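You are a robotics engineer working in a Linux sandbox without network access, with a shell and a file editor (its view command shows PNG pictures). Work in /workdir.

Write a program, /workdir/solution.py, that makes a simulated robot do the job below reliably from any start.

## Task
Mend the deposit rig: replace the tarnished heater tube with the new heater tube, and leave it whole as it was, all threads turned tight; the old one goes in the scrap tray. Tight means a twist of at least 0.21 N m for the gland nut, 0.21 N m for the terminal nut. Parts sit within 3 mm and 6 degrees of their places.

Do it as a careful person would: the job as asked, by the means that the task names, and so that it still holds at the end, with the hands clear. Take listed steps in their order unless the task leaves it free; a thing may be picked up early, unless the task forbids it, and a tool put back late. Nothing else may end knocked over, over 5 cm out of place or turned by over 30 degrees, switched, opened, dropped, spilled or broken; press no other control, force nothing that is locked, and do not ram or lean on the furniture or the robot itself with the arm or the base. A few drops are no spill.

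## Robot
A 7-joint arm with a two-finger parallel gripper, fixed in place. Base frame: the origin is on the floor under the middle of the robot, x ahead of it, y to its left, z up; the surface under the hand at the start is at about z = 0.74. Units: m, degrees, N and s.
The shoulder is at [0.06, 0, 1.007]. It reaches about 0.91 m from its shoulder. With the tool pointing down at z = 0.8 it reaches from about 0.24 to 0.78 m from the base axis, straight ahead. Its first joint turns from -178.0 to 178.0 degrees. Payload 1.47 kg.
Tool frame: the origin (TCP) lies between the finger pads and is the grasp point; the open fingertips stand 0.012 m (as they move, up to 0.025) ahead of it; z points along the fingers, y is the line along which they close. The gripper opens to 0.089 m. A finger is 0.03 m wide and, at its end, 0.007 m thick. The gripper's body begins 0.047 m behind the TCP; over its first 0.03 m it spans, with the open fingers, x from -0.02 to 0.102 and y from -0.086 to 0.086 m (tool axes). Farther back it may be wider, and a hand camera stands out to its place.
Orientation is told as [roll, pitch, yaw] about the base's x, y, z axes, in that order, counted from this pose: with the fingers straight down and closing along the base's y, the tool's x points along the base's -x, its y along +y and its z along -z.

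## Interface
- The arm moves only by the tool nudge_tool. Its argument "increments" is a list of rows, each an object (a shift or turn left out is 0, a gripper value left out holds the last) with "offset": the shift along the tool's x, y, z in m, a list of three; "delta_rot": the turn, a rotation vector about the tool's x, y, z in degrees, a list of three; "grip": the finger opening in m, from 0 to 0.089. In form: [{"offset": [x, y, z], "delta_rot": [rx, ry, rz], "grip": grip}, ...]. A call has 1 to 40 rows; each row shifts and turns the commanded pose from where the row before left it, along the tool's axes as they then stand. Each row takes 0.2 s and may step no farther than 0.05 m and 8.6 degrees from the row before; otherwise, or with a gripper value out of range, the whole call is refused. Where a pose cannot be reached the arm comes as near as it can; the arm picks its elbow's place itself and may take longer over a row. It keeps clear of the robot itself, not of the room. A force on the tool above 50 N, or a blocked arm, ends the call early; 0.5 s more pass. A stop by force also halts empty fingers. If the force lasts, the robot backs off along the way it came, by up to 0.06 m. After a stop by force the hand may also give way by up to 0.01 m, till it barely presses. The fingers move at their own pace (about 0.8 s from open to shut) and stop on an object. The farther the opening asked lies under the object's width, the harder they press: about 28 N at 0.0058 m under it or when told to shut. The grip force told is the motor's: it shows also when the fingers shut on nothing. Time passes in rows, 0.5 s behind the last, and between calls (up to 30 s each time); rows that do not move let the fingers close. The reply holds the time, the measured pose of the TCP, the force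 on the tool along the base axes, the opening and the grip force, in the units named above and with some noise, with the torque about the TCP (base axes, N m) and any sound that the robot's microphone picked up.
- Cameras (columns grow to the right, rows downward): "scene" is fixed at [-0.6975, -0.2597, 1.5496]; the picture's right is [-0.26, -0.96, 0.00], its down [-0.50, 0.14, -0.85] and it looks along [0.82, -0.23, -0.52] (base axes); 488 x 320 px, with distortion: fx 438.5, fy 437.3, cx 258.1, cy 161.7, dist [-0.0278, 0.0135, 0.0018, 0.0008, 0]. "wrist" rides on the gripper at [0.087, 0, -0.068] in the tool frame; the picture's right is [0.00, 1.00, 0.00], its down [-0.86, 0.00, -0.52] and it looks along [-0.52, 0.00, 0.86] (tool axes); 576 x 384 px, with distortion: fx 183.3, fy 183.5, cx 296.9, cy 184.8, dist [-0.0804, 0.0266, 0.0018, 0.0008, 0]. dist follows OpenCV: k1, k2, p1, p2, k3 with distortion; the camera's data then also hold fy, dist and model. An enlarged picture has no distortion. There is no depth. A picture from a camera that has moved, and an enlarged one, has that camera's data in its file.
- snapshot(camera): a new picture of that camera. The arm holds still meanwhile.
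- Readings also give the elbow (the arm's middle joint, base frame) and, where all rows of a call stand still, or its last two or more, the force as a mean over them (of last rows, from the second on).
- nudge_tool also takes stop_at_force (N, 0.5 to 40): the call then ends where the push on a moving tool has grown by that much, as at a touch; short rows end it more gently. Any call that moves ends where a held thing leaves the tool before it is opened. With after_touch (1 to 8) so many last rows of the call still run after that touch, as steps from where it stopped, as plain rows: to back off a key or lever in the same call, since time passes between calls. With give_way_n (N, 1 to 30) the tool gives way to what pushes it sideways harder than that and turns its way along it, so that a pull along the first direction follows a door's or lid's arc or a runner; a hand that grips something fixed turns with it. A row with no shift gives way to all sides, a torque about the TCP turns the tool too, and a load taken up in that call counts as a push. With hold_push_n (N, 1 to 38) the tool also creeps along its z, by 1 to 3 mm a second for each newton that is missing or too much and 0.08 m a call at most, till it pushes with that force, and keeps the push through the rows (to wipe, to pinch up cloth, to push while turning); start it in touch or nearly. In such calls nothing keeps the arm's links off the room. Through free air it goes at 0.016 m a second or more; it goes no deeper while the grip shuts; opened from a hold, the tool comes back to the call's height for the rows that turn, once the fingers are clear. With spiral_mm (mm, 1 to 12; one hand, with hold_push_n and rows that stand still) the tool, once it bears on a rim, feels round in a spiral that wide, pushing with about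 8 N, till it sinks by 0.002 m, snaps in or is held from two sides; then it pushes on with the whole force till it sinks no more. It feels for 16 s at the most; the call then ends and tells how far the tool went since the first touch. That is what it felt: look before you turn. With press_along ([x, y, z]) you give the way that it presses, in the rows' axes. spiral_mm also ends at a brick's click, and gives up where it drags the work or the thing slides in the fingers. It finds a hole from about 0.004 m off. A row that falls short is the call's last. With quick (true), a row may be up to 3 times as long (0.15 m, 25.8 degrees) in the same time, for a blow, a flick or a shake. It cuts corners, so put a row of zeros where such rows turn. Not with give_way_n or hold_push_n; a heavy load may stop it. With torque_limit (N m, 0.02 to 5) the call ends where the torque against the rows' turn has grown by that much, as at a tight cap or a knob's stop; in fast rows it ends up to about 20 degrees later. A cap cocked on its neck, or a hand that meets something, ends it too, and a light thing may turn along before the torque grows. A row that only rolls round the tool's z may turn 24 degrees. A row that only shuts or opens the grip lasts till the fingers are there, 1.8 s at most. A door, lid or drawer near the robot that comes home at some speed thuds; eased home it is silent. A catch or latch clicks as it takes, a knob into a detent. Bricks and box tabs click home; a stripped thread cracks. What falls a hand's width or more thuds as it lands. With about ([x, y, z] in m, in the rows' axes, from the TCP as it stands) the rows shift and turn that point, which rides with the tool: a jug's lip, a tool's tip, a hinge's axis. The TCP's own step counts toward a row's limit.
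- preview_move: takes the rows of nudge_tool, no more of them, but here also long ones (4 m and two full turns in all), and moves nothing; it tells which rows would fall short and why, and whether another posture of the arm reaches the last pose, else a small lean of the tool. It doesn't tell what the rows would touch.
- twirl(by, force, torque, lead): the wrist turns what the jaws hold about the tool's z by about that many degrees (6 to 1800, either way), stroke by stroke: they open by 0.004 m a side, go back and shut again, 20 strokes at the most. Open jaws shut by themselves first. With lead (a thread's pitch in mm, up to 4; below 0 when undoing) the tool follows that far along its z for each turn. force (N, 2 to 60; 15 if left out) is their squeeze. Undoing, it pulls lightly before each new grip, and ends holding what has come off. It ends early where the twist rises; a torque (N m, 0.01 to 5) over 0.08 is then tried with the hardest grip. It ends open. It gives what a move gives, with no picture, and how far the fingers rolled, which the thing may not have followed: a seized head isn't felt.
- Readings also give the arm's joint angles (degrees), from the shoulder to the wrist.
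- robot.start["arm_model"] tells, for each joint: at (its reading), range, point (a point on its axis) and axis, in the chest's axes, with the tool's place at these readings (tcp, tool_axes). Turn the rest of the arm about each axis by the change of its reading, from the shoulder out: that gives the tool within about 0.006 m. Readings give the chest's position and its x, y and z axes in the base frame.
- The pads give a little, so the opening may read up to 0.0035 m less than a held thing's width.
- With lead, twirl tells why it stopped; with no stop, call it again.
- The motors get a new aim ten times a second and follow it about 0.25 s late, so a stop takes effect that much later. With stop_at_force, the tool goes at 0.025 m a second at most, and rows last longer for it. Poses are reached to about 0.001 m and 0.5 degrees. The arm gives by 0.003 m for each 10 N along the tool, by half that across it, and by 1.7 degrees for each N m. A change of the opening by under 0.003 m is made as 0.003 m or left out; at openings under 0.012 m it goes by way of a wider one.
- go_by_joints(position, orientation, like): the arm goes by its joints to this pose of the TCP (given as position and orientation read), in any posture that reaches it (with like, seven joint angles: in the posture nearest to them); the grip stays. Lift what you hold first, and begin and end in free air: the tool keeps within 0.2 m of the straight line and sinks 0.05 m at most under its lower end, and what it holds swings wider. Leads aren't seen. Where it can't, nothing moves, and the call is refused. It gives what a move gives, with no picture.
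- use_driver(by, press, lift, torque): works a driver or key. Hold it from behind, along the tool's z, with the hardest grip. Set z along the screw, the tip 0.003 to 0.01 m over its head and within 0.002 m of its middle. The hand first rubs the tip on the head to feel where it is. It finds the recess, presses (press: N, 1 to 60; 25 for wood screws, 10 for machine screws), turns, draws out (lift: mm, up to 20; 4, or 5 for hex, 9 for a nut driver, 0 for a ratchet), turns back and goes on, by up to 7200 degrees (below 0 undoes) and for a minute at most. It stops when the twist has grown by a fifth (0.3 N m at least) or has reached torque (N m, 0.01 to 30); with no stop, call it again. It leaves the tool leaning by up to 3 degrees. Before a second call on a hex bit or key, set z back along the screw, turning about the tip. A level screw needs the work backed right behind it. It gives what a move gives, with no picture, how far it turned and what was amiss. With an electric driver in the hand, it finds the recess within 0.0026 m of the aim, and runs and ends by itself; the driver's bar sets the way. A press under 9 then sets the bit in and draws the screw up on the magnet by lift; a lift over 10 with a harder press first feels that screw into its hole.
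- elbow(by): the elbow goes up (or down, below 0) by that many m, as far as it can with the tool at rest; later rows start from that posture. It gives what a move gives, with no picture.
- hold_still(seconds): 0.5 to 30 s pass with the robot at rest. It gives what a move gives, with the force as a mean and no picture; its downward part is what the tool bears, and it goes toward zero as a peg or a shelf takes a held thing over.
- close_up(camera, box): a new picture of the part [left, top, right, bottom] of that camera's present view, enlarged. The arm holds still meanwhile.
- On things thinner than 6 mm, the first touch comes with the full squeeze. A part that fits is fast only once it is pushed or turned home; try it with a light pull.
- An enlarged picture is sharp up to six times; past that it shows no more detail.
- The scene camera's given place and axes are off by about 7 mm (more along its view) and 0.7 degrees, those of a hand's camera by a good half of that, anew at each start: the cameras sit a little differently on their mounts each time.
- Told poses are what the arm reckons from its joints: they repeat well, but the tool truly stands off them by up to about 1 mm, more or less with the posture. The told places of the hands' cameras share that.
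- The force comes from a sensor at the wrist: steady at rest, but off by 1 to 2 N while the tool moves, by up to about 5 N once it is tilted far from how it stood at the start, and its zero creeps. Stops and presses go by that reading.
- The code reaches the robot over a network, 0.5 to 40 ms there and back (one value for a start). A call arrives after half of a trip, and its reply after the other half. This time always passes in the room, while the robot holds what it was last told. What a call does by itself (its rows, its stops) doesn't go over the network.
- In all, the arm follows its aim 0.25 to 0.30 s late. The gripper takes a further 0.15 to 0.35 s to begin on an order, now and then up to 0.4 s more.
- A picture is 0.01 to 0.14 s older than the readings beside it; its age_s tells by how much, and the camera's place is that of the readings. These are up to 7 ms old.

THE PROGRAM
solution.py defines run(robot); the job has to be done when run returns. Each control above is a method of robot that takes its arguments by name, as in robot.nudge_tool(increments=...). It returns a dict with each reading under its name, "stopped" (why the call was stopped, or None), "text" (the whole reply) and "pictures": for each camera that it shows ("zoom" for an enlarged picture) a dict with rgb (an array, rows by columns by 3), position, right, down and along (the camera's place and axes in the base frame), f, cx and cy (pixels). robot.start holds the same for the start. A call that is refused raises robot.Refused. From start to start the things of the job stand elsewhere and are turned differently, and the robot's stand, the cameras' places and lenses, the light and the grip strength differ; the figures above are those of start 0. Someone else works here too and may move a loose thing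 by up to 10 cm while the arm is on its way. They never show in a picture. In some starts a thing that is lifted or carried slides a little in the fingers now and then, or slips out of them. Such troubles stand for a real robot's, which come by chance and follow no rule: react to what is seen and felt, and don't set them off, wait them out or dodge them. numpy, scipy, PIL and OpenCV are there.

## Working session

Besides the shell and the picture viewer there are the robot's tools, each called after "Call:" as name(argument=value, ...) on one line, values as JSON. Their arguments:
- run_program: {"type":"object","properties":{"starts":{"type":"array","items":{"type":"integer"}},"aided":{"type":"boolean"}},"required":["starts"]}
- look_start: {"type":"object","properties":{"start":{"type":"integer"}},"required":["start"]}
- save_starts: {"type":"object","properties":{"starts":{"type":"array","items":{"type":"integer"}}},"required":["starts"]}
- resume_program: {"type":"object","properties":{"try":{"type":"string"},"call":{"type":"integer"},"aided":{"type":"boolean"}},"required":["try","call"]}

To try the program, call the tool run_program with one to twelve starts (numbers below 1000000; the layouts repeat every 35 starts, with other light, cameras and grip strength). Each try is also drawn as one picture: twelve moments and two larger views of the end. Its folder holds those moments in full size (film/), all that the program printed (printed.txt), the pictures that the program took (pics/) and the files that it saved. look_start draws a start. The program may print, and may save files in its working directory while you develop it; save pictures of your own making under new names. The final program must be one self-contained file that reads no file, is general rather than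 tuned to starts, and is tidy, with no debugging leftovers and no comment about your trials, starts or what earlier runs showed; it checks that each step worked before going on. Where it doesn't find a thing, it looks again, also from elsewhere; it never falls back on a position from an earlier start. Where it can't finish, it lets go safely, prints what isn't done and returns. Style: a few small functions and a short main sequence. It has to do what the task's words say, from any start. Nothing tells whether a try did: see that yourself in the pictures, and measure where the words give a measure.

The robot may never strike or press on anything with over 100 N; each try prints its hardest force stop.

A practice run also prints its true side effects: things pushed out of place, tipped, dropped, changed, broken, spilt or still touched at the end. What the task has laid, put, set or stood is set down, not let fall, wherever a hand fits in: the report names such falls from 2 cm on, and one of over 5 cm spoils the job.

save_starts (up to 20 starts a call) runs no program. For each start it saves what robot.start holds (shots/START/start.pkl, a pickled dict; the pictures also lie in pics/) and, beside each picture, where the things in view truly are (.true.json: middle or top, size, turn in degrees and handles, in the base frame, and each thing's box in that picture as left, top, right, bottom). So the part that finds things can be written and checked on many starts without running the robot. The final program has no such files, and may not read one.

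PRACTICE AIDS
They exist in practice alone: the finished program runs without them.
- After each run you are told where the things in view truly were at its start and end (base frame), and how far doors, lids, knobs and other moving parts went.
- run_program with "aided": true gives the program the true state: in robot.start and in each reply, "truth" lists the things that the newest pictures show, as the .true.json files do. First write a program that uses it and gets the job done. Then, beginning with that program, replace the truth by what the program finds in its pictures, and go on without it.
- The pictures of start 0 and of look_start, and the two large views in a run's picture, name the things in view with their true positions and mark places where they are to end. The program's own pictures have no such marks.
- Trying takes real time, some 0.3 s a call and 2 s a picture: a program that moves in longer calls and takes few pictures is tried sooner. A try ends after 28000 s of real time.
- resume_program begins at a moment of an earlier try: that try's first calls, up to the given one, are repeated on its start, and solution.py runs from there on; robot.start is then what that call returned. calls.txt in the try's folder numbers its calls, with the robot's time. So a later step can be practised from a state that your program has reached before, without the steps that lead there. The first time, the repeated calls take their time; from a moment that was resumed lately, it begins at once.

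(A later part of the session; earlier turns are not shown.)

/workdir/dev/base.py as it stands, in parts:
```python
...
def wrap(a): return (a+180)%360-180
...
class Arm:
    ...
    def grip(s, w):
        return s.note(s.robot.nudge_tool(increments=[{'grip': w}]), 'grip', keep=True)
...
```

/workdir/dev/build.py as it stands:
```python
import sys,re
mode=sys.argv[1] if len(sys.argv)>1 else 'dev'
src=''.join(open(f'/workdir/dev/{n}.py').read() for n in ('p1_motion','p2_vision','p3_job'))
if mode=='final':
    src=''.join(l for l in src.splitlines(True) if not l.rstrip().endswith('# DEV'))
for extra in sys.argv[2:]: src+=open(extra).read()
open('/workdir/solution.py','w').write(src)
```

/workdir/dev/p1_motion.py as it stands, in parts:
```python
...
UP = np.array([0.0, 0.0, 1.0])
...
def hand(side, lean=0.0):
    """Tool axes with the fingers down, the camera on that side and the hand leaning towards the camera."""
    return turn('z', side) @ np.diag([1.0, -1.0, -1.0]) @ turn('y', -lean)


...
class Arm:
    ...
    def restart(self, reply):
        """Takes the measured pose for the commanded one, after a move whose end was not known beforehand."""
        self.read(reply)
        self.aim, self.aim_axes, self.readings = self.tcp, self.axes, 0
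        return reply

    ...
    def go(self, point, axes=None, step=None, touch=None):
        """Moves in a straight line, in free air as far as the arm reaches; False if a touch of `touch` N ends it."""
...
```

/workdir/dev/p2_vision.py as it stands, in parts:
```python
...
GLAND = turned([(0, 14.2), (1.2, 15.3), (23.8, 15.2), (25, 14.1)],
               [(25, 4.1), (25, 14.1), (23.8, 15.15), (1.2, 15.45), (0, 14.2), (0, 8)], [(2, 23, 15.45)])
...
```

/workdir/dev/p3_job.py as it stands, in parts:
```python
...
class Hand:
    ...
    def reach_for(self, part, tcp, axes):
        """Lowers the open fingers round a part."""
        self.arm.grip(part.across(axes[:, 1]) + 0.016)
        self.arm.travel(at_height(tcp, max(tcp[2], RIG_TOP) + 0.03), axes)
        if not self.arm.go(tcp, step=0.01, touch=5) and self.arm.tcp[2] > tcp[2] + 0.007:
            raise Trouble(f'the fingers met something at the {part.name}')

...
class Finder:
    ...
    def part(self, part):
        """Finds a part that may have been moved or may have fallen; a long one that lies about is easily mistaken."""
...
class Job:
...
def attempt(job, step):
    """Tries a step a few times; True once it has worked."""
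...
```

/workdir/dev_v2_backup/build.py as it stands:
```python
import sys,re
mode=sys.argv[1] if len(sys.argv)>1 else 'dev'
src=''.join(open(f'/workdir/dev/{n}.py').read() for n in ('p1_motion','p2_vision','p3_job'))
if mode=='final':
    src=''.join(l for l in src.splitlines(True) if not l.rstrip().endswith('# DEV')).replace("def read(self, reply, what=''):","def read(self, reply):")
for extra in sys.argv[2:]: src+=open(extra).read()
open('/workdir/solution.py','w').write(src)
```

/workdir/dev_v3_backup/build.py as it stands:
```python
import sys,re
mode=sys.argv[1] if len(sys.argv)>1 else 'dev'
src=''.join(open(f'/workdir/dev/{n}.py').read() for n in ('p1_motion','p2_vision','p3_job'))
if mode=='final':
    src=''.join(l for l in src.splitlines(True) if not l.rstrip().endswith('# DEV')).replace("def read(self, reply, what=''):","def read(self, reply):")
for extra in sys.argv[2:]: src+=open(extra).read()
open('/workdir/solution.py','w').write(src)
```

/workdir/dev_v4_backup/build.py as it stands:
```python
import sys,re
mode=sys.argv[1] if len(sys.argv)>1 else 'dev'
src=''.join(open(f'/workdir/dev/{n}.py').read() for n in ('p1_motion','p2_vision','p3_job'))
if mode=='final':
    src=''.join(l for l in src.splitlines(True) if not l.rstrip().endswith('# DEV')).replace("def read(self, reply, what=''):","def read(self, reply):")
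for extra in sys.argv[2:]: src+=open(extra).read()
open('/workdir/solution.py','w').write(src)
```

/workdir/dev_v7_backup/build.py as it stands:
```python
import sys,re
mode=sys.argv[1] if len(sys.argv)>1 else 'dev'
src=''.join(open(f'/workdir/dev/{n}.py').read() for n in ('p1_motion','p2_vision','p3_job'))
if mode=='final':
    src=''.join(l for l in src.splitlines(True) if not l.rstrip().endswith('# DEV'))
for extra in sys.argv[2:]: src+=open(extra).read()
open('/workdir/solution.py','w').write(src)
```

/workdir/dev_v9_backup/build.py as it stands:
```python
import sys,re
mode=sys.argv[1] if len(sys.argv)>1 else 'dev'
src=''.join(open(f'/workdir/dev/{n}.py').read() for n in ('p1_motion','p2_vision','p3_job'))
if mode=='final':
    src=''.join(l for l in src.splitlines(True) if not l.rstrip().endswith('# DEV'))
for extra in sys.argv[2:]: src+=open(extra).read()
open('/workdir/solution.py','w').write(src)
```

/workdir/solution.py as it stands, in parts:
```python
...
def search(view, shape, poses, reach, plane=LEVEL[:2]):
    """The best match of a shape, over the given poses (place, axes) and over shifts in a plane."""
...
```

Call:
run_program(starts=[210,211,212,213,214,215,216,217,218,219,220,221], aided=true)

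```text
start 210: the program ran to its end; ended at 713 s after 288 calls; force stops 0; side effects: none; picture: runs/053_start210/film.png
truly, at the start (base frame, m): new heater tube middle [0.509, -0.551, 0.824], turned 176.0 degrees; bus bar middle [0.37, -0.565, 0.895], turned -90.0 degrees; gland nut middle [0.37, -0.51, 0.867], turned -90.0 degrees; terminal nut middle [0.37, -0.565, 0.908], turned -90.0 degrees; tarnished heater tube middle [0.37, -0.51, 0.834], turned -90.0 degrees; tray top [0.12, -0.55, 0.744], turned 180.0 degrees; scrap tray middle [0.12, -0.55, 0.751], turned 180.0 degrees
truly, at the end (base frame, m): new heater tube middle [0.509, -0.551, 0.824], turned 176.0 degrees; insulator bush middle [0.37, -0.51, 0.865], turned -91.0 degrees; bus bar middle [0.131, -0.37, 0.745], turned -90.0 degrees; gland nut middle [0.37, -0.51, 0.867], turned -102.0 degrees; terminal nut middle [0.411, -0.37, 0.748], turned -12.0 degrees; tarnished heater tube middle [0.37, -0.51, 0.834], turned -90.0 degrees; tray top [0.12, -0.55, 0.744], turned 180.0 degrees; heater tube holder middle [0.533, -0.553, 0.762], turned 176.0 degrees; scrap tray middle [0.12, -0.55, 0.751], turned 180.0 degrees; leaflet middle [0.284, -0.828, 0.873], turned -168.0 degrees

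start 211: the program ran to its end; ended at 722 s after 299 calls; force stops 0; side effects: none; picture: runs/053_start211/film.png
truly, at the start (base frame, m): new heater tube middle [0.262, 0.587, 0.824], turned -54.0 degrees; bus bar middle [0.385, 0.555, 0.895], turned 45.0 degrees; gland nut middle [0.346, 0.516, 0.867], turned 45.0 degrees; terminal nut middle [0.385, 0.555, 0.908], turned 45.0 degrees; tarnished heater tube middle [0.346, 0.516, 0.834], turned 45.0 degrees; tray top [0.552, 0.368, 0.744], turned -45.0 degrees; scrap tray middle [0.552, 0.368, 0.751], turned -45.0 degrees
truly, at the end (base frame, m): new heater tube middle [0.262, 0.587, 0.824], turned -54.0 degrees; insulator bush middle [0.346, 0.516, 0.865], turned 44.0 degrees; bus bar middle [0.416, 0.247, 0.745], turned 45.0 degrees; gland nut middle [0.346, 0.516, 0.867], turned 34.0 degrees; terminal nut middle [0.217, 0.447, 0.748], turned 162.0 degrees; tarnished heater tube middle [0.346, 0.516, 0.835], turned 45.0 degrees; tray top [0.552, 0.368, 0.744], turned -45.0 degrees; heater tube holder middle [0.248, 0.606, 0.762], turned -54.0 degrees; leaflet middle [0.543, 0.751, 0.873], turned -33.0 degrees; scrap tray middle [0.552, 0.368, 0.751], turned -45.0 degrees
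Mishap: a move was stopped: stopped in row 4: the held thing left the tool.

start 212: the program ran to its end; ended at 721 s after 288 calls; force stops 0; side effects: none; picture: runs/053_start212/film.png
truly, at the start (base frame, m): new heater tube middle [0.695, -0.266, 0.824], turned -68.0 degrees; bus bar middle [0.565, -0.33, 0.895], turned 0.0 degrees; gland nut middle [0.51, -0.33, 0.867], turned 0.0 degrees; terminal nut middle [0.565, -0.33, 0.908], turned 0.0 degrees; tarnished heater tube middle [0.51, -0.33, 0.834], turned 0.0 degrees; tray top [0.55, -0.58, 0.744], turned -90.0 degrees
truly, at the end (base frame, m): new heater tube middle [0.695, -0.266, 0.824], turned -68.0 degrees; insulator bush middle [0.51, -0.33, 0.865], turned -1.0 degrees; bus bar middle [0.369, -0.568, 0.745], turned 0.0 degrees; gland nut middle [0.51, -0.33, 0.867], turned -12.0 degrees; terminal nut middle [0.371, -0.288, 0.748], turned 18.0 degrees; tarnished heater tube middle [0.51, -0.33, 0.834], turned 0.0 degrees; tray top [0.55, -0.58, 0.744], turned -90.0 degrees; heater tube holder middle [0.686, -0.244, 0.762], turned -68.0 degrees; scrap tray middle [0.55, -0.58, 0.751], turned -90.0 degrees; leaflet middle [0.918, -0.2, 0.873], turned -92.0 degrees

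start 213: the program ran to its end; ended at 760 s after 288 calls; force stops 0; side effects: none; picture: runs/053_start213/film.png
truly, at the start (base frame, m): new heater tube middle [0.536, 0.196, 0.824], turned -72.0 degrees; bus bar middle [0.665, 0.07, 0.895], turned 0.0 degrees; gland nut middle [0.61, 0.07, 0.867], turned 0.0 degrees; terminal nut middle [0.665, 0.07, 0.908], turned 0.0 degrees; tray top [0.65, -0.18, 0.744], turned -90.0 degrees
truly, at the end (base frame, m): new heater tube middle [0.536, 0.196, 0.824], turned -72.0 degrees; insulator bush middle [0.61, 0.07, 0.865], turned -1.0 degrees; bus bar middle [0.468, -0.17, 0.745], turned 0.0 degrees; gland nut middle [0.61, 0.07, 0.867], turned -14.0 degrees; terminal nut middle [0.47, 0.078, 0.748], turned 105.0 degrees; tarnished heater tube middle [0.61, 0.07, 0.834], turned 0.0 degrees; tray top [0.65, -0.18, 0.744], turned -90.0 degrees; heater tube holder middle [0.528, 0.219, 0.762], turned -72.0 degrees; scrap tray middle [0.65, -0.18, 0.751], turned -90.0 degrees; leaflet middle [0.957, 0.096, 0.873], turned -103.0 degrees

start 214: the program ran to its end; ended at 707 s after 288 calls; force stops 0; side effects: none; picture: runs/053_start214/film.png
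truly, at the start (base frame, m): new heater tube middle [0.67, 0.276, 0.824], turned -67.0 degrees; bus bar middle [0.665, 0.07, 0.895], turned 0.0 degrees; gland nut middle [0.61, 0.07, 0.867], turned 0.0 degrees; terminal nut middle [0.665, 0.07, 0.908], turned 0.0 degrees; tray top [0.65, -0.18, 0.744], turned -90.0 degrees
truly, at the end (base frame, m): new heater tube middle [0.67, 0.276, 0.824], turned -67.0 degrees; insulator bush middle [0.61, 0.07, 0.865], turned -1.0 degrees; bus bar middle [0.469, -0.17, 0.745], turned 0.0 degrees; gland nut middle [0.61, 0.07, 0.867], turned -11.0 degrees; terminal nut middle [0.471, 0.111, 0.748], turned 112.0 degrees; tarnished heater tube middle [0.61, 0.07, 0.834], turned 0.0 degrees; tray top [0.65, -0.18, 0.744], turned -90.0 degrees; heater tube holder middle [0.661, 0.298, 0.762], turned -67.0 degrees; scrap tray middle [0.65, -0.18, 0.751], turned -90.0 degrees; leaflet middle [0.939, 0.056, 0.873], turned -78.0 degrees

start 215: the program ran to its end; ended at 724 s after 288 calls; force stops 0; side effects: none; picture: runs/053_start215/film.png
truly, at the start (base frame, m): new heater tube middle [0.245, 0.533, 0.824], turned -41.0 degrees; bus bar middle [0.421, 0.52, 0.895], turned 45.0 degrees; gland nut middle [0.382, 0.481, 0.867], turned 45.0 degrees; terminal nut middle [0.421, 0.52, 0.908], turned 45.0 degrees; tarnished heater tube middle [0.382, 0.481, 0.834], turned 45.0 degrees; tray top [0.587, 0.332, 0.744], turned -45.0 degrees; scrap tray middle [0.587, 0.332, 0.751], turned -45.0 degrees
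truly, at the end (base frame, m): new heater tube middle [0.245, 0.533, 0.824], turned -41.0 degrees; insulator bush middle [0.382, 0.481, 0.865], turned 44.0 degrees; bus bar middle [0.451, 0.21, 0.745], turned 45.0 degrees; gland nut middle [0.382, 0.481, 0.867], turned 34.0 degrees; terminal nut middle [0.255, 0.41, 0.748], turned 158.0 degrees; tarnished heater tube middle [0.382, 0.481, 0.834], turned 45.0 degrees; tray top [0.587, 0.332, 0.744], turned -45.0 degrees; heater tube holder middle [0.227, 0.548, 0.762], turned -41.0 degrees; scrap tray middle [0.587, 0.332, 0.751], turned -45.0 degrees; leaflet middle [0.586, 0.786, 0.873], turned -55.0 degrees

start 216: the program ran to its end; ended at 708 s after 288 calls; force stops 0; side effects: none; picture: runs/053_start216/film.png
truly, at the start (base frame, m): new heater tube middle [0.639, -0.288, 0.824], turned -157.0 degrees; bus bar middle [0.52, -0.421, 0.895], turned -45.0 degrees; gland nut middle [0.481, -0.382, 0.867], turned -45.0 degrees; terminal nut middle [0.52, -0.421, 0.908], turned -45.0 degrees; tarnished heater tube middle [0.481, -0.382, 0.834], turned -45.0 degrees; tray top [0.332, -0.587, 0.744], turned -135.0 degrees
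truly, at the end (base frame, m): new heater tube middle [0.639, -0.288, 0.824], turned -157.0 degrees; insulator bush middle [0.481, -0.382, 0.865], turned -46.0 degrees; bus bar middle [0.211, -0.453, 0.745], turned -45.0 degrees; gland nut middle [0.481, -0.382, 0.867], turned -56.0 degrees; terminal nut middle [0.411, -0.256, 0.748], turned 58.0 degrees; tarnished heater tube middle [0.481, -0.382, 0.834], turned -45.0 degrees; tray top [0.332, -0.587, 0.744], turned -135.0 degrees; heater tube holder middle [0.661, -0.278, 0.762], turned -157.0 degrees; scrap tray middle [0.332, -0.587, 0.751], turned -135.0 degrees; leaflet middle [0.717, -0.618, 0.873], turned -150.0 degrees

start 217: the program ran to its end; ended at 709 s after 288 calls; force stops 0; side effects: none; picture: runs/053_start217/film.png
truly, at the start (base frame, m): new heater tube middle [0.43, 0.467, 0.824], turned -112.0 degrees; bus bar middle [0.565, 0.27, 0.895], turned 0.0 degrees; gland nut middle [0.51, 0.27, 0.867], turned 0.0 degrees; terminal nut middle [0.565, 0.27, 0.908], turned 0.0 degrees; tarnished heater tube middle [0.51, 0.27, 0.834], turned 0.0 degrees; tray top [0.55, 0.02, 0.744], turned -90.0 degrees; scrap tray middle [0.55, 0.02, 0.751], turned -90.0 degrees
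truly, at the end (base frame, m): new heater tube middle [0.43, 0.467, 0.824], turned -112.0 degrees; insulator bush middle [0.51, 0.27, 0.865], turned -1.0 degrees; bus bar middle [0.368, 0.031, 0.745], turned 0.0 degrees; gland nut middle [0.51, 0.27, 0.867], turned -13.0 degrees; terminal nut middle [0.37, 0.311, 0.748], turned -35.0 degrees; tarnished heater tube middle [0.51, 0.27, 0.834], turned 0.0 degrees; heater tube holder middle [0.439, 0.489, 0.762], turned -112.0 degrees; scrap tray middle [0.55, 0.02, 0.751], turned -90.0 degrees; leaflet middle [0.847, 0.351, 0.873], turned -109.0 degrees

start 218: the program ran to its end; ended at 711 s after 288 calls; force stops 0; side effects: none; picture: runs/053_start218/film.png
truly, at the start (base frame, m): new heater tube middle [0.356, 0.451, 0.824], turned -57.0 degrees; bus bar middle [0.527, 0.484, 0.895], turned 45.0 degrees; gland nut middle [0.488, 0.445, 0.867], turned 45.0 degrees; terminal nut middle [0.527, 0.484, 0.908], turned 45.0 degrees; tarnished heater tube middle [0.488, 0.446, 0.834], turned 45.0 degrees; tray top [0.693, 0.297, 0.744], turned -45.0 degrees
truly, at the end (base frame, m): new heater tube middle [0.356, 0.451, 0.824], turned -57.0 degrees; insulator bush middle [0.488, 0.445, 0.865], turned 44.0 degrees; bus bar middle [0.558, 0.175, 0.745], turned 45.0 degrees; gland nut middle [0.488, 0.445, 0.867], turned 34.0 degrees; terminal nut middle [0.383, 0.353, 0.748], turned 148.0 degrees; tarnished heater tube middle [0.488, 0.446, 0.834], turned 45.0 degrees; tray top [0.693, 0.297, 0.744], turned -45.0 degrees; heater tube holder middle [0.343, 0.471, 0.762], turned -57.0 degrees; scrap tray middle [0.693, 0.297, 0.751], turned -45.0 degrees; leaflet middle [0.768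, 0.668, 0.873], turned -38.0 degrees

start 219: the program ran to its end; ended at 701 s after 288 calls; force stops 0; side effects: none; picture: runs/053_start219/film.png
truly, at the start (base frame, m): new heater tube middle [0.676, 0.057, 0.824], turned -57.0 degrees; bus bar middle [0.565, -0.13, 0.895], turned 0.0 degrees; gland nut middle [0.51, -0.13, 0.867], turned 0.0 degrees; terminal nut middle [0.565, -0.13, 0.908], turned 0.0 degrees; tray top [0.55, -0.38, 0.744], turned -90.0 degrees
truly, at the end (base frame, m): new heater tube middle [0.676, 0.057, 0.824], turned -57.0 degrees; insulator bush middle [0.51, -0.13, 0.865], turned -1.0 degrees; bus bar middle [0.371, -0.37, 0.745], turned 0.0 degrees; gland nut middle [0.51, -0.13, 0.867], turned -11.0 degrees; terminal nut middle [0.37, -0.089, 0.748], turned 75.0 degrees; tarnished heater tube middle [0.51, -0.13, 0.834], turned 0.0 degrees; tray top [0.55, -0.38, 0.744], turned -90.0 degrees; heater tube holder middle [0.663, 0.077, 0.762], turned -57.0 degrees; scrap tray middle [0.55, -0.38, 0.751], turned -90.0 degrees; leaflet middle [0.906, -0.139, 0.873], turned -86.0 degrees

start 220: the program ran to its end; ended at 694 s after 288 calls; force stops 0; side effects: none; picture: runs/053_start220/film.png
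truly, at the start (base frame, m): new heater tube middle [0.524, -0.311, 0.824], turned -112.0 degrees; bus bar middle [0.52, -0.492, 0.895], turned -45.0 degrees; gland nut middle [0.481, -0.453, 0.867], turned -45.0 degrees; terminal nut middle [0.52, -0.492, 0.908], turned -45.0 degrees; tarnished heater tube middle [0.481, -0.453, 0.834], turned -45.0 degrees; tray top [0.332, -0.658, 0.744], turned -135.0 degrees
truly, at the end (base frame, m): new heater tube middle [0.524, -0.311, 0.824], turned -112.0 degrees; insulator bush middle [0.481, -0.453, 0.865], turned -46.0 degrees; bus bar middle [0.211, -0.522, 0.745], turned -45.0 degrees; gland nut middle [0.481, -0.453, 0.867], turned -56.0 degrees; terminal nut middle [0.411, -0.325, 0.748], turned 49.0 degrees; tarnished heater tube middle [0.481, -0.453, 0.834], turned -45.0 degrees; heater tube holder middle [0.533, -0.288, 0.762], turned -112.0 degrees; leaflet middle [0.683, -0.675, 0.873], turned -146.0 degrees; scrap tray middle [0.332, -0.658, 0.751], turned -135.0 degrees

start 221: the program ran to its end; ended at 682 s after 288 calls; force stops 0; side effects: none; picture: runs/053_start221/film.png
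truly, at the start (base frame, m): new heater tube middle [0.618, -0.131, 0.824], turned -61.0 degrees; bus bar middle [0.615, -0.28, 0.895], turned 0.0 degrees; gland nut middle [0.56, -0.28, 0.867], turned 0.0 degrees; terminal nut middle [0.615, -0.28, 0.908], turned 0.0 degrees; tray top [0.6, -0.53, 0.744], turned -90.0 degrees
truly, at the end (base frame, m): new heater tube middle [0.618, -0.131, 0.824], turned -61.0 degrees; insulator bush middle [0.56, -0.28, 0.865], turned -1.0 degrees; bus bar middle [0.42, -0.519, 0.745], turned 0.0 degrees; gland nut middle [0.56, -0.28, 0.867], turned -10.0 degrees; terminal nut middle [0.421, -0.203, 0.748], turned 75.0 degrees; tarnished heater tube middle [0.56, -0.28, 0.834], turned 0.0 degrees; tray top [0.6, -0.53, 0.744], turned -90.0 degrees; heater tube holder middle [0.606, -0.11, 0.762], turned -61.0 degrees; scrap tray middle [0.6, -0.53, 0.751], turned -90.0 degrees; leaflet middle [0.862, -0.407, 0.873], turned -82.0 degrees
```

```bash
cd /workdir && cp dev/solution_final_v10.py solution.py && cat > dev/tight_table.py <<'EOF'
import sys,re,glob,ast,numpy as np
run=sys.argv[1]
for name in ('terminal nut','gland nut'):
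    print('==',name); pts=[]
    for f in sorted(glob.glob(f'/workdir/runs/{run}_start*/tight.txt')):
        row=[]
        for l in open(f):
            if not l.startswith(name): continue
            l=l[len(name)+1:]
            if l.startswith('force'):
                row.append('F'+l.split()[1]); pts.append(ast.literal_eval(l.split('curve ')[1].replace('np.float64','')))
            elif not l.startswith('loose'):
                y=re.search(r'yaw (\S+) (.*?) \[(.*)',l); s=y[2]
                code='T' if 'asked' in s else '-' if s=='None' else 'S'+re.search(r'about (\S+)',s)[1] if 'too hard' in s else s
                row.append(f"{l.split()[0]} {float(y[1]):4.0f} {code:6s}"+(' SOUND' if 'sound' in y[3] or 'crack' in y[3] else ''))
        print(f.split('/')[3][4:],' '.join(row))
    for p in pts: print(' '.join(f'{y:3.0f}:{t:5.2f}' for y,t in p))
EOF
python dev/tight_table.py 053
```

```text
== terminal nut
start210 F27.4 t3   -6 T      t3   -6 T      t5a  -15 T      t5b  -18 T      max  -19 -     
start211 F28.0 t3   -9 T      t3   -8 T      t5a  -15 T      t5b  -17 T      max  -18 -     
start212 F27.6 t3  -12 T      t3  -12 T      t5a  -15 T      t5b  -21 -      max  -21 -     
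start213 F28.3 t3   -7 T      t3  -20 T      t5a  -21 T      t5b  -21 T      max  -21 -     
start214 F28.0 t3   -8 T      t3  -10 T      t5a  -17 T      t5b  -19 T      max  -20 -     
start215 F27.7 t3   -8 T      t3   -8 T      t5a  -14 T      t5b  -19 T      max  -20 -     
start216 F27.5 t3   -7 T      t3  -19 T      t5a  -19 -      t5b  -20 T      max  -20 -     
start217 F27.7 t3   -7 T      t3  -11 T      t5a  -17 T      t5b  -19 -      max  -20 -     
start218 F27.6 t3   -7 T      t3   -8 T      t5a  -14 T      t5b  -18 T      max  -20 -     
start219 F27.7 t3   -7 T      t3   -7 T      t5a  -14 T      t5b  -17 T      max  -19 -     
start220 F27.9 t3   -7 T      t3  -16 T      t5a  -20 T      t5b  -20 T      max  -21 -     
start221 F27.7 t3   -6 T      t3  -14 T      t5a  -18 T      t5b  -19 T      max  -20 -     
 16: 0.01  12: 0.02   8: 0.05   5: 0.09   1: 0.13  -1: 0.09  -1: 0.06  -1: 0.02  -1:-0.02  -1:-0.07
 16:-0.02  12: 0.03   8: 0.06   4: 0.10   0: 0.12   0: 0.10   0: 0.06   0: 0.04   0:-0.03   0:-0.06
 16:-0.02  12: 0.02   8: 0.05   4: 0.07   1: 0.14   0: 0.10   0: 0.06   0: 0.05   0:-0.03   0: 0.15
 16:-0.01  12: 0.03   8: 0.07   4: 0.10   1: 0.05   0: 0.07   0: 0.08   0: 0.04   0:-0.01   0: 0.01
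 17: 0.00  13: 0.03   9: 0.06   5: 0.09   1: 0.13  -1: 0.14  -1: 0.07  -1: 0.06  -1:-0.01  -1:-0.07
 16:-0.02  13: 0.02   9: 0.06   5: 0.10   1: 0.10   0: 0.12   0: 0.08   0: 0.01   0:-0.00   0: 0.09
 16:-0.01  13: 0.02   9: 0.05   4: 0.08   0: 0.13  -1: 0.13  -1: 0.08  -1: 0.06  -1:-0.02  -1:-0.07
 17: 0.00  13: 0.02   8: 0.04   5: 0.11   1: 0.08  -1: 0.12  -1: 0.11  -1: 0.04  -1:-0.02  -1:-0.02
 16:-0.01  12: 0.04   8: 0.05   4: 0.10   0: 0.14   0: 0.10   0: 0.03   0: 0.01   0:-0.06  -1: 0.11
 16: 0.01  12: 0.03   8: 0.07   4: 0.11   0: 0.09   0: 0.09   0: 0.05   0: 0.02   0:-0.07  -1: 0.12
 16:-0.01  12: 0.03   8: 0.06   4: 0.09   0: 0.12  -2: 0.15  -2: 0.09  -2: 0.07  -2: 0.02  -2:-0.04
 16:-0.01  12: 0.04   8: 0.07   4: 0.10   1: 0.14   0: 0.13   0: 0.06   0: 0.02   0:-0.02   0: 0.03
== gland nut
start210 F28.2 t3  -12 T      t3   -8 T      t5a  -12 -      t5b  -12 -      max  -12 -     
start211 F27.6 t3  -10 T      t3   -8 T      t5a   -9 -      t5b  -10 -      max  -11 -     
start212 F27.6 t3  -12 T      t3   -5 T      t5a  -10 -      t5b  -11 -      max  -12 -     
start213 F28.1 t3  -12 T      t3  -13 T      t5a  -13 T      t5b  -14 -      max  -14 -     
start214 F27.9 t3  -12 T      t3   -8 T      t5a   -9 -      t5b  -10 -      max  -11 -     
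start215 F27.6 t3  -12 T      t3   -5 T      t5a  -10 -      t5b  -10 -      max  -11 -     
start216 F28.2 t3  -12 T      t3   -8 T      t5a   -9 T      t5b  -10 -      max  -11 -     
start217 F28.1 t3  -12 T      t3  -11 T      t5a  -12 -      t5b  -13 -      max  -13 -     
start218 F28.4 t3  -12 T      t3   -5 T      t5a   -9 -      t5b  -10 -      max  -11 -     
start219 F27.9 t3   -9 T      t3   -9 T      t5a  -10 -      t5b  -10 -      max  -11 -     
start220 F28.3 t3  -12 T      t3   -5 T      t5a   -9 -      t5b  -10 -      max  -11 -     
start221 F27.9 t3   -9 T      t3   -9 T      t5a   -9 -      t5b  -10 -      max  -10 -     
 16: 0.01  12: 0.01   8:-0.04   4:-0.02   0: 0.03  -2: 0.02  -2: 0.02  -2:-0.00  -2: 0.05  -4: 0.09
 16: 0.01  12: 0.01   8:-0.00   4: 0.07   0: 0.01  -2: 0.06  -2: 0.06  -2: 0.01  -3: 0.00  -6: 0.07
 16: 0.01  12:-0.00   8: 0.04   4: 0.01   0: 0.09  -1: 0.05  -2: 0.09  -2: 0.02  -2:-0.00  -5: 0.09
 16:-0.01  12: 0.02   8: 0.01   4:-0.02   0: 0.04  -2: 0.05  -2: 0.04  -2:-0.06  -2: 0.01  -5: 0.11
 16: 0.02  12: 0.01   8:-0.03   4: 0.02   0: 0.01   0: 0.08  -1: 0.05  -1:-0.02  -1: 0.02  -5: 0.09
 16: 0.02  12:-0.01   8:-0.00   4: 0.08   0: 0.02  -2: 0.07  -2: 0.08  -2: 0.01  -2: 0.03  -5: 0.07
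 16: 0.00  12: 0.04   8: 0.03   4: 0.05   0: 0.00  -1: 0.01  -1: 0.05  -1:-0.04  -1: 0.04  -5: 0.06
 16:-0.00  12:-0.00   8: 0.04   4: 0.03   1: 0.00  -1: 0.08  -1:-0.01  -1:-0.03  -2: 0.05  -5: 0.11
 16: 0.00  12:-0.01   9:-0.01   5: 0.01   1: 0.02  -2: 0.07  -2:-0.01  -2: 0.02  -2: 0.03  -5: 0.09
 16: 0.02  12: 0.03   8:-0.00   4: 0.01   0: 0.09  -1: 0.08  -1: 0.00  -1: 0.00  -1: 0.13  -5: 0.10
 16: 0.01  12: 0.01   8:-0.00   4: 0.01   0: 0.02  -2: 0.07  -2: 0.07  -1:-0.10  -2: 0.04  -5: 0.10
 16:-0.01  13:-0.00   8: 0.06   4: 0.00   1:-0.02  -1: 0.05  -2: 0.02  -1: 0.01  -2: 0.05  -5: 0.14
```

```bash
cd /workdir/dev
cat > x_tight2.py <<'EOF'


def _yaw(job, part):
    r = job.arm.robot.snapshot(camera='wrist')
    return [i['yaw'] for i in r['truth'] if i['name'] == part.name][0]


def _torques(job, n=4, s=0.5):
    return [job.arm.robot.hold_still(seconds=s)['wrist_torque'][2] for _ in range(n)]


def _probe(job, part):
    arm, robot, bench = job.arm, job.arm.robot, job.bench
    job.hand.reach_for(part, part.place + part.hold * UP, hand(bench.yaw))
    start, y0 = arm.aim, _yaw(job, part)
    out = open('tight.txt', 'a')
    period = 30 if part.shape is GLAND else 45

    def say(*a):
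        print(part.name, *a, file=out, flush=True)

    def rel():
        return wrap(_yaw(job, part) - y0)

    def twirl(tag, force=20, **how):
        r = arm.restart(robot.twirl(force=force, **how))
        say(tag, 'yaw', rel(), r['stopped'], [l for l in r['text'].split('\n') if 'sound' in l or 'crack' in l])

    def roll(by, rate):
        n = int(np.ceil(abs(by) / rate))
        return arm.restart(robot.nudge_tool(increments=[{'delta_rot': [0, 0, by / n]}] * n))

    def at(side):
        arm.grip(part.size[0] + 0.012)
        arm.go(start, hand(side), touch=5)

    twirl('loose', by=-22, lead=-part.pitch)
    nut = _yaw(job, part)
    at(bench.yaw + 10 + (nut + period / 2 - bench.yaw - 10 + period / 2) % period - period / 2)
    zero = np.mean(_torques(job, 3))
    arm.grip(0.0)
    curve = []
    for k in range(24):
        roll(2, 0.5)
        t = _torques(job)
        curve.append((rel(), round(float(np.mean(t) - zero), 3)))
    say('width', arm.width, 'curve', curve)
    say('short', _torques(job, 6), 'long', _torques(job, 4, 3))
    nut = _yaw(job, part)
    at(bench.yaw + (nut + period / 2 - bench.yaw + period / 2) % period - period / 2)
    arm.grip(0.0)
    curve = []
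    for k in range(8):
        roll(-1 if k < 2 else -4, 0.5)
        t = _torques(job)
        curve.append((rel(), round(float(np.mean(t) - zero), 3)))
    say('undo', curve)
    for tag in ('hard', 'slow', 'fast'):
        at(bench.yaw)
        twirl('loose', by=-100, lead=-part.pitch)
        twirl('t3', by=600, lead=part.pitch, torque=0.3)
        if tag == 'hard':
            twirl('hard1', 60, by=60, lead=part.pitch, torque=0.7)
            twirl('hard2', 60, by=60, lead=part.pitch, torque=0.7)
            continue
        at(bench.yaw + 35)
        arm.grip(0.0)
        curve = []
        for k in range(17):
            r = roll(4, 0.4 if tag == 'slow' else 2)
            t = [r['wrist_torque'][2]] + _torques(job, 2)
            curve.append((rel(), round(float(np.mean(t) - zero), 3)))
        say(tag, curve)
    at(bench.yaw)
    arm.go(start + 0.06 * UP)


def run(robot):
    job = Job(robot)
    bench = job.bench
    attempt(job, job.survey)
    job.find.part(bench.nut)
    _probe(job, bench.nut)
    attempt(job, partial(job.take_off, bench.nut))
    attempt(job, partial(job.take_off, bench.bar))
    job.find.part(bench.gland)
    _probe(job, bench.gland)
EOF
python build.py final x_tight2.py && cd .. && python -c "import solution"
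```

```text
(no output)
```

Call:
run_program(starts=[222,223,224,225,226], aided=true)

```text
start 222: the program ran to its end; ended at 1322 s after 857 calls; force stops 0; side effects: none; picture: runs/054_start222/film.png
truly, at the start (base frame, m): new heater tube middle [0.465, 0.571, 0.824], turned -92.0 degrees; bus bar middle [0.565, 0.37, 0.895], turned 0.0 degrees; gland nut middle [0.51, 0.37, 0.867], turned 0.0 degrees; terminal nut middle [0.565, 0.37, 0.908], turned 0.0 degrees; tarnished heater tube middle [0.51, 0.37, 0.834], turned 0.0 degrees; tray top [0.55, 0.12, 0.744], turned -90.0 degrees
truly, at the end (base frame, m): new heater tube middle [0.465, 0.571, 0.824], turned -92.0 degrees; insulator bush middle [0.51, 0.37, 0.865], turned -3.0 degrees; bus bar middle [0.368, 0.13, 0.745], turned 0.0 degrees; gland nut middle [0.51, 0.37, 0.867], turned -16.0 degrees; terminal nut middle [0.37, 0.41, 0.748], turned 52.0 degrees; tarnished heater tube middle [0.51, 0.37, 0.834], turned 0.0 degrees; tray top [0.55, 0.12, 0.744], turned -90.0 degrees; heater tube holder middle [0.465, 0.595, 0.762], turned -92.0 degrees; scrap tray middle [0.55, 0.12, 0.751], turned -90.0 degrees; leaflet middle [0.825, 0.476, 0.873], turned -87.0 degrees

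start 223: the program ran to its end; ended at 1321 s after 857 calls; force stops 0; side effects: none; picture: runs/054_start223/film.png
truly, at the start (base frame, m): new heater tube middle [0.315, 0.526, 0.824], turned -32.0 degrees; bus bar middle [0.491, 0.52, 0.895], turned 45.0 degrees; gland nut middle [0.453, 0.481, 0.867], turned 45.0 degrees; terminal nut middle [0.491, 0.52, 0.908], turned 45.0 degrees; tray top [0.658, 0.332, 0.744], turned -45.0 degrees
truly, at the end (base frame, m): new heater tube middle [0.315, 0.526, 0.824], turned -32.0 degrees; insulator bush middle [0.453, 0.481, 0.865], turned 42.0 degrees; bus bar middle [0.519, 0.21, 0.745], turned 44.0 degrees; gland nut middle [0.453, 0.481, 0.867], turned 27.0 degrees; terminal nut middle [0.325, 0.413, 0.748], turned 147.0 degrees; tarnished heater tube middle [0.453, 0.481, 0.834], turned 45.0 degrees; tray top [0.658, 0.332, 0.744], turned -45.0 degrees; heater tube holder middle [0.294, 0.539, 0.762], turned -32.0 degrees; scrap tray middle [0.658, 0.332, 0.751], turned -45.0 degrees; leaflet middle [0.776, 0.647, 0.873], turned -41.0 degrees

start 224: the program ran to its end; ended at 1298 s after 857 calls; force stops 0; side effects: none; picture: runs/054_start224/film.png
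truly, at the start (base frame, m): new heater tube middle [0.578, -0.431, 0.824], turned -131.0 degrees; bus bar middle [0.449, -0.492, 0.895], turned -45.0 degrees; gland nut middle [0.41, -0.453, 0.867], turned -45.0 degrees; terminal nut middle [0.449, -0.492, 0.908], turned -45.0 degrees; tarnished heater tube middle [0.41, -0.453, 0.834], turned -45.0 degrees; tray top [0.261, -0.658, 0.744], turned -135.0 degrees
truly, at the end (base frame, m): new heater tube middle [0.578, -0.431, 0.824], turned -131.0 degrees; insulator bush middle [0.41, -0.453, 0.865], turned -50.0 degrees; bus bar middle [0.142, -0.525, 0.745], turned -45.0 degrees; gland nut middle [0.41, -0.453, 0.867], turned -61.0 degrees; terminal nut middle [0.34, -0.327, 0.748], turned 46.0 degrees; tarnished heater tube middle [0.41, -0.453, 0.834], turned -45.0 degrees; tray top [0.261, -0.658, 0.744], turned -135.0 degrees; heater tube holder middle [0.594, -0.413, 0.762], turned -131.0 degrees; scrap tray middle [0.261, -0.658, 0.751], turned -135.0 degrees; leaflet middle [0.76, -0.641, 0.873], turned -140.0 degrees

start 225: the program ran to its end; ended at 1293 s after 857 calls; force stops 0; side effects: none; picture: runs/054_start225/film.png
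truly, at the start (base frame, m): new heater tube middle [0.75, 0.093, 0.824], turned -51.0 degrees; bus bar middle [0.615, 0.02, 0.895], turned 0.0 degrees; gland nut middle [0.56, 0.02, 0.867], turned 0.0 degrees; terminal nut middle [0.615, 0.02, 0.908], turned 0.0 degrees; tarnished heater tube middle [0.56, 0.02, 0.834], turned 0.0 degrees; tray top [0.6, -0.23, 0.744], turned -90.0 degrees
truly, at the end (base frame, m): new heater tube middle [0.75, 0.093, 0.824], turned -51.0 degrees; insulator bush middle [0.56, 0.02, 0.865], turned -4.0 degrees; bus bar middle [0.419, -0.219, 0.745], turned -1.0 degrees; gland nut middle [0.56, 0.02, 0.867], turned -17.0 degrees; terminal nut middle [0.42, 0.061, 0.748], turned 99.0 degrees; tarnished heater tube middle [0.56, 0.02, 0.834], turned 0.0 degrees; tray top [0.6, -0.23, 0.744], turned -90.0 degrees; heater tube holder middle [0.735, 0.112, 0.762], turned -51.0 degrees; scrap tray middle [0.6, -0.23, 0.751], turned -90.0 degrees; leaflet middle [0.943, 0.158, 0.873], turned -84.0 degrees

start 226: the program ran to its end; ended at 1310 s after 857 calls; force stops 0; side effects: none; picture: runs/054_start226/film.png
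truly, at the start (base frame, m): new heater tube middle [0.572, -0.103, 0.824], turned -73.0 degrees; bus bar middle [0.565, -0.23, 0.895], turned 0.0 degrees; gland nut middle [0.51, -0.23, 0.867], turned 0.0 degrees; terminal nut middle [0.565, -0.23, 0.908], turned 0.0 degrees; tray top [0.55, -0.48, 0.744], turned -90.0 degrees
truly, at the end (base frame, m): new heater tube middle [0.572, -0.103, 0.824], turned -73.0 degrees; insulator bush middle [0.51, -0.23, 0.865], turned -4.0 degrees; bus bar middle [0.37, -0.471, 0.745], turned -1.0 degrees; gland nut middle [0.51, -0.23, 0.867], turned -16.0 degrees; terminal nut middle [0.371, -0.189, 0.748], turned 63.0 degrees; tarnished heater tube middle [0.51, -0.23, 0.834], turned 0.0 degrees; tray top [0.55, -0.48, 0.744], turned -90.0 degrees; heater tube holder middle [0.565, -0.08, 0.762], turned -73.0 degrees; scrap tray middle [0.55, -0.48, 0.751], turned -90.0 degrees; leaflet middle [0.832, -0.237, 0.873], turned -72.0 degrees
```

```bash
cd /workdir && cp dev/solution_final_v10.py solution.py && cat > dev/tight_show.py <<'EOF'
import sys,re,glob,ast
run=sys.argv[1]
for name in ('terminal nut','gland nut'):
    print('==',name)
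    for f in sorted(glob.glob(f'/workdir/runs/{run}_start*/tight.txt')):
        print('-',f.split('/')[3])
        for l in open(f):
            if not l.startswith(name) or 'loose' in l: continue
            l=l[len(name)+1:].replace('np.float64','').strip()
            m=re.search(r'\[\(.*\)\]',l)
            if m: l=l[:m.start()]+' '.join(f'{y:.0f}:{100*t:.0f}' for y,t in ast.literal_eval(m[0]))
            print('  ',l.replace('the twist at the wrist rose to the torque asked for','T'))
EOF
python dev/tight_show.py 054
```

```text
== terminal nut
- 054_start222
   width 0.0271 curve 20:-1 18:-0 16:-0 14:1 12:4 10:4 8:8 6:8 4:13 2:13 0:14 -2:16 -4:18 -5:16 -7:18 -8:18 -10:21 -12:23 -13:24 -15:25 -15:27 -16:24 -16:23 -17:22
   short [0.18, 0.16, 0.16, 0.14, 0.15, 0.15] long [0.16, 0.15, 0.14, 0.19]
   undo -17:-7 -17:-11 -13:-18 -10:-13 -6:-11 -2:-12 2:-13 7:-7
   t3 yaw -7.0 T []
   hard1 yaw -20.0 None []
   hard2 yaw -21.0 None []
   t3 yaw -7.0 T []
   slow -8:10 -8:11 -8:10 -8:-12 -8:26 -11:27 -14:40 -16:34 -17:30 -18:33 -18:25 -19:22 -19:15 -19:15 -19:15 -19:0 -19:-1
   t3 yaw -7.0 T []
   fast -7:13 -7:6 -7:5 -7:-2 -7:31 -11:35 -14:36 -17:45 -20:38 -20:33 -20:34 -21:29 -21:28 -21:13 -21:11 -21:4 -21:-4
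- 054_start223
   width 0.0269 curve 20:2 18:1 16:2 14:1 12:2 10:2 8:4 6:7 4:9 2:15 0:15 -1:21 -3:18 -5:17 -7:16 -9:17 -10:24 -12:23 -13:29 -15:27 -16:25 -17:28 -18:25 -18:26
   short [0.17, 0.21, 0.19, 0.19, 0.16, 0.16] long [0.23, 0.18, 0.22, 0.17]
   undo -18:-8 -18:-18 -16:-19 -12:-20 -8:-17 -4:-18 0:-11 4:-9
   t3 yaw -7.0 T []
   hard1 yaw -20.0 None []
   hard2 yaw -21.0 None []
   t3 yaw -7.0 T []
   slow -7:12 -7:12 -7:4 -7:-2 -8:29 -11:26 -14:42 -17:50 -18:39 -18:33 -19:28 -19:27 -20:23 -20:20 -20:14 -20:9 -20:5
   t3 yaw -9.0 T []
   fast -10:18 -10:14 -10:9 -10:3 -10:17 -11:38 -14:50 -17:48 -20:45 -20:35 -21:33 -21:33 -21:24 -21:21 -21:17 -21:6 -21:4
- 054_start224
   width 0.0273 curve 20:3 18:2 16:2 14:2 12:2 10:3 8:8 6:11 4:13 2:14 0:14 -1:21 -3:18 -5:20 -7:18 -9:26 -10:29 -12:22 -13:25 -15:28 -15:29 -16:27 -17:22 -17:25
   short [0.17, 0.13, 0.24, 0.18, 0.09, 0.18] long [0.23, 0.15, 0.08, 0.23]
   undo -17:-10 -16:-19 -14:-17 -10:-20 -6:-19 -2:-14 2:-10 6:-7
   t3 yaw -8.0 T []
   hard1 yaw -20.0 None []
   hard2 yaw -20.0 None []
   t3 yaw -8.0 T []
   slow -8:17 -8:8 -8:5 -8:-5 -8:18 -11:35 -14:32 -17:44 -18:41 -19:32 -19:26 -20:32 -20:27 -20:25 -21:18 -21:12 -21:8
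   t3 yaw -7.0 T []
   fast -7:17 -7:7 -7:1 -7:-5 -7:30 -10:33 -13:43 -17:40 -19:46 -20:32 -20:26 -20:25 -20:17 -20:17 -21:18 -21:18 -21:4
- 054_start225
   width 0.0273 curve 21:3 18:2 16:2 14:0 12:4 10:6 8:4 6:9 4:10 3:12 1:13 -1:12 -3:18 -5:18 -7:13 -8:35 -10:12 -12:23 -13:29 -15:27 -15:26 -16:24 -16:23 -17:25
   short [0.26, 0.28, 0.08, 0.16, 0.29, 0.16] long [0.13, 0.22, 0.26, 0.12]
   undo -17:6 -16:-7 -13:-17 -9:-18 -6:-13 -1:-12 3:-12 7:-7
   t3 yaw -8.0 T []
   hard1 yaw -20.0 None []
   hard2 yaw -20.0 None []
   t3 yaw -6.0 T []
   slow -6:10 -6:6 -6:-2 -6:-8 -7:27 -11:38 -14:43 -17:35 -18:31 -19:25 -19:28 -20:25 -20:26 -20:15 -20:13 -20:8 -20:-3
   t3 yaw -6.0 T []
   fast -7:16 -7:8 -7:3 -6:-3 -8:32 -11:34 -14:52 -17:36 -18:33 -19:40 -19:24 -19:19 -19:24 -19:16 -19:15 -19:5 -19:2
- 054_start226
   width 0.0267 curve 20:3 18:3 16:4 14:1 12:2 10:4 8:6 7:8 5:12 2:14 1:17 -1:14 -3:16 -5:16 -7:19 -9:19 -10:20 -12:1 -14:26 -15:43 -17:20 -17:27 -18:26 -18:22
   short [0.04, 0.37, 0.11, 0.28, 0.14, 0.24] long [0.06, 0.26, 0.26, 0.15]
   undo -19:-8 -18:-6 -16:-26 -12:-24 -9:-16 -5:-13 -1:-15 4:-12
   t3 yaw -9.0 T []
   hard1 yaw -20.0 None []
   hard2 yaw -20.0 None []
   t3 yaw -19.0 T []
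   slow -19:29 -19:18 -20:16 -20:12 -20:4 -20:1 -20:-13 -20:26 -21:57 -21:24 -22:38 -22:28 -23:16 -23:20 -23:3 -23:9 -23:-7
   t3 yaw -7.0 T []
   fast -7:12 -7:9 -7:-0 -7:-6 -8:31 -11:36 -14:40 -17:45 -20:41 -20:28 -20:38 -21:16 -21:18 -21:19 -21:22 -21:16 -21:0
== gland nut
- 054_start222
   width 0.0299 curve 20:1 18:2 16:1 14:2 12:3 10:2 8:6 6:2 4:4 2:6 0:5 -1:5 -3:7 -5:10 -7:7 -8:16 -10:19 -11:20 -11:20 -12:17 -12:15 -13:15 -13:12 -13:11
   short [0.04, 0.06, 0.04, 0.04, 0.04, 0.04] long [0.05, 0.05, 0.04, 0.04]
   undo -13:-7 -12:-6 -8:-5 -4:-5 0:-0 4:-3 8:2 12:1
   t3 yaw -9.0 T []
   hard1 yaw -11.0 None []
   hard2 yaw -11.0 None []
   t3 yaw -7.0 T []
   slow -9:16 -10:29 -11:22 -11:21 -11:14 -11:7 -11:4 -12:14 -13:36 -14:24 -14:24 -15:12 -15:13 -15:7 -15:-3 -15:12 -15:27
   t3 yaw -14.0 T []
   fast -14:24 -14:33 -15:33 -15:28 -15:18 -15:7 -15:10 -15:2 -15:19 -16:29 -16:22 -16:21 -16:17 -16:4 -16:-3 -16:-5 -16:32
- 054_start223
   width 0.0299 curve 20:-0 18:1 17:1 14:2 12:2 11:2 9:3 6:5 4:6 2:2 1:0 -2:3 -3:8 -5:-5 -7:16 -9:18 -10:23 -11:19 -12:22 -12:16 -13:8 -13:6 -13:13 -14:20
   short [0.1, 0.16, 0.15, 0.01, 0.02, -0.04] long [0.15, -0.04, 0.15, 0.03]
   undo -13:1 -13:-4 -10:-10 -6:-4 -1:2 3:-0 7:3 11:1
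   t3 yaw -9.0 T []
   hard1 yaw -10.0 None []
   hard2 yaw -11.0 None []
   t3 yaw -9.0 T []
   slow -11:33 -12:35 -13:26 -14:19 -14:23 -14:14 -14:10 -14:10 -15:39 -16:35 -16:31 -17:29 -17:24 -17:14 -17:13 -17:1 -17:30
   t3 yaw -16.0 T []
   fast -16:3 -16:35 -17:38 -17:23 -17:24 -17:23 -17:13 -17:-3 -17:15 -17:33 -18:31 -18:32 -18:19 -18:18 -18:10 -18:3 -18:33
- 054_start224
   width 0.0301 curve 20:1 18:1 16:1 14:1 12:-1 10:0 8:-3 6:4 4:0 2:-0 0:-3 -2:5 -3:8 -5:11 -7:12 -9:16 -10:22 -11:26 -12:18 -13:23 -14:18 -14:23 -14:22 -14:18
   short [0.31, 0.11, 0.17, 0.1, 0.15, 0.25] long [0.03, 0.04, -0.02, -0.02]
   undo -14:-10 -13:-9 -10:-14 -6:-6 -2:1 3:3 6:2 10:-1
   t3 yaw -8.0 T []
   hard1 yaw -9.0 None []
   hard2 yaw -12.0 None []
   t3 yaw -4.0 T []
   slow -6:23 -7:25 -8:24 -9:19 -9:14 -9:2 -9:14 -11:34 -12:33 -13:21 -13:28 -14:26 -14:20 -14:12 -14:7 -14:25 -15:31
   t3 yaw -13.0 T []
   fast -13:20 -14:29 -14:28 -14:22 -14:17 -14:11 -14:11 -14:-7 -15:25 -15:29 -16:23 -16:25 -16:19 -16:11 -16:7 -16:-8 -16:35
- 054_start225
   width 0.03 curve 20:1 18:-1 16:2 14:-1 12:-3 10:2 8:4 6:1 4:4 2:1 0:4 -2:5 -4:9 -6:8 -7:10 -9:20 -10:14 -11:25 -12:19 -13:25 -13:23 -14:26 -14:25 -14:23
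   short [0.24, 0.15, 0.15, 0.04, 0.17, 0.12] long [0.21, 0.01, 0.15, -0.02]
   undo -14:-1 -13:-2 -10:-12 -6:-10 -2:-3 2:-6 7:0 11:2
   t3 yaw -9.0 T []
   hard1 yaw -9.0 None []
   hard2 yaw -10.0 None []
   t3 yaw -9.0 T []
   slow -11:37 -12:22 -13:23 -13:20 -13:24 -14:14 -13:10 -13:-10 -14:28 -15:42 -16:25 -16:22 -16:3 -16:12 -16:1 -16:2 -17:37
   t3 yaw -15.0 T []
   fast -15:9 -16:39 -16:29 -16:23 -16:26 -16:20 -16:5 -16:6 -16:4 -16:30 -17:36 -17:29 -17:13 -17:17 -17:11 -17:3 -17:27
- 054_start226
   width 0.0299 curve 20:-1 18:1 16:1 14:1 12:1 10:1 8:-2 6:-1 4:7 2:-2 0:3 -2:5 -3:-3 -5:8 -7:14 -9:17 -10:20 -12:21 -12:24 -13:24 -14:18 -14:17 -14:12 -14:18
   short [0.16, -0.03, -0.03, -0.07, 0.16, 0.22] long [0.22, 0.03, -0.1, 0.15]
   undo -14:-9 -13:-3 -10:-12 -6:-0 -2:4 2:5 7:3 11:4
   t3 yaw -10.0 T []
   hard1 yaw -11.0 None []
   hard2 yaw -11.0 None []
   t3 yaw -6.0 T []
   slow -8:26 -9:23 -10:27 -10:17 -10:20 -10:12 -10:6 -11:33 -12:31 -13:32 -14:18 -14:22 -14:15 -14:7 -14:4 -14:7 -15:40
   t3 yaw -14.0 T []
   fast -14:16 -14:33 -15:30 -15:26 -15:25 -15:13 -15:12 -15:-0 -15:29 -15:30 -16:25 -16:19 -16:22 -16:15 -16:-2 -16:-3 -16:42
```

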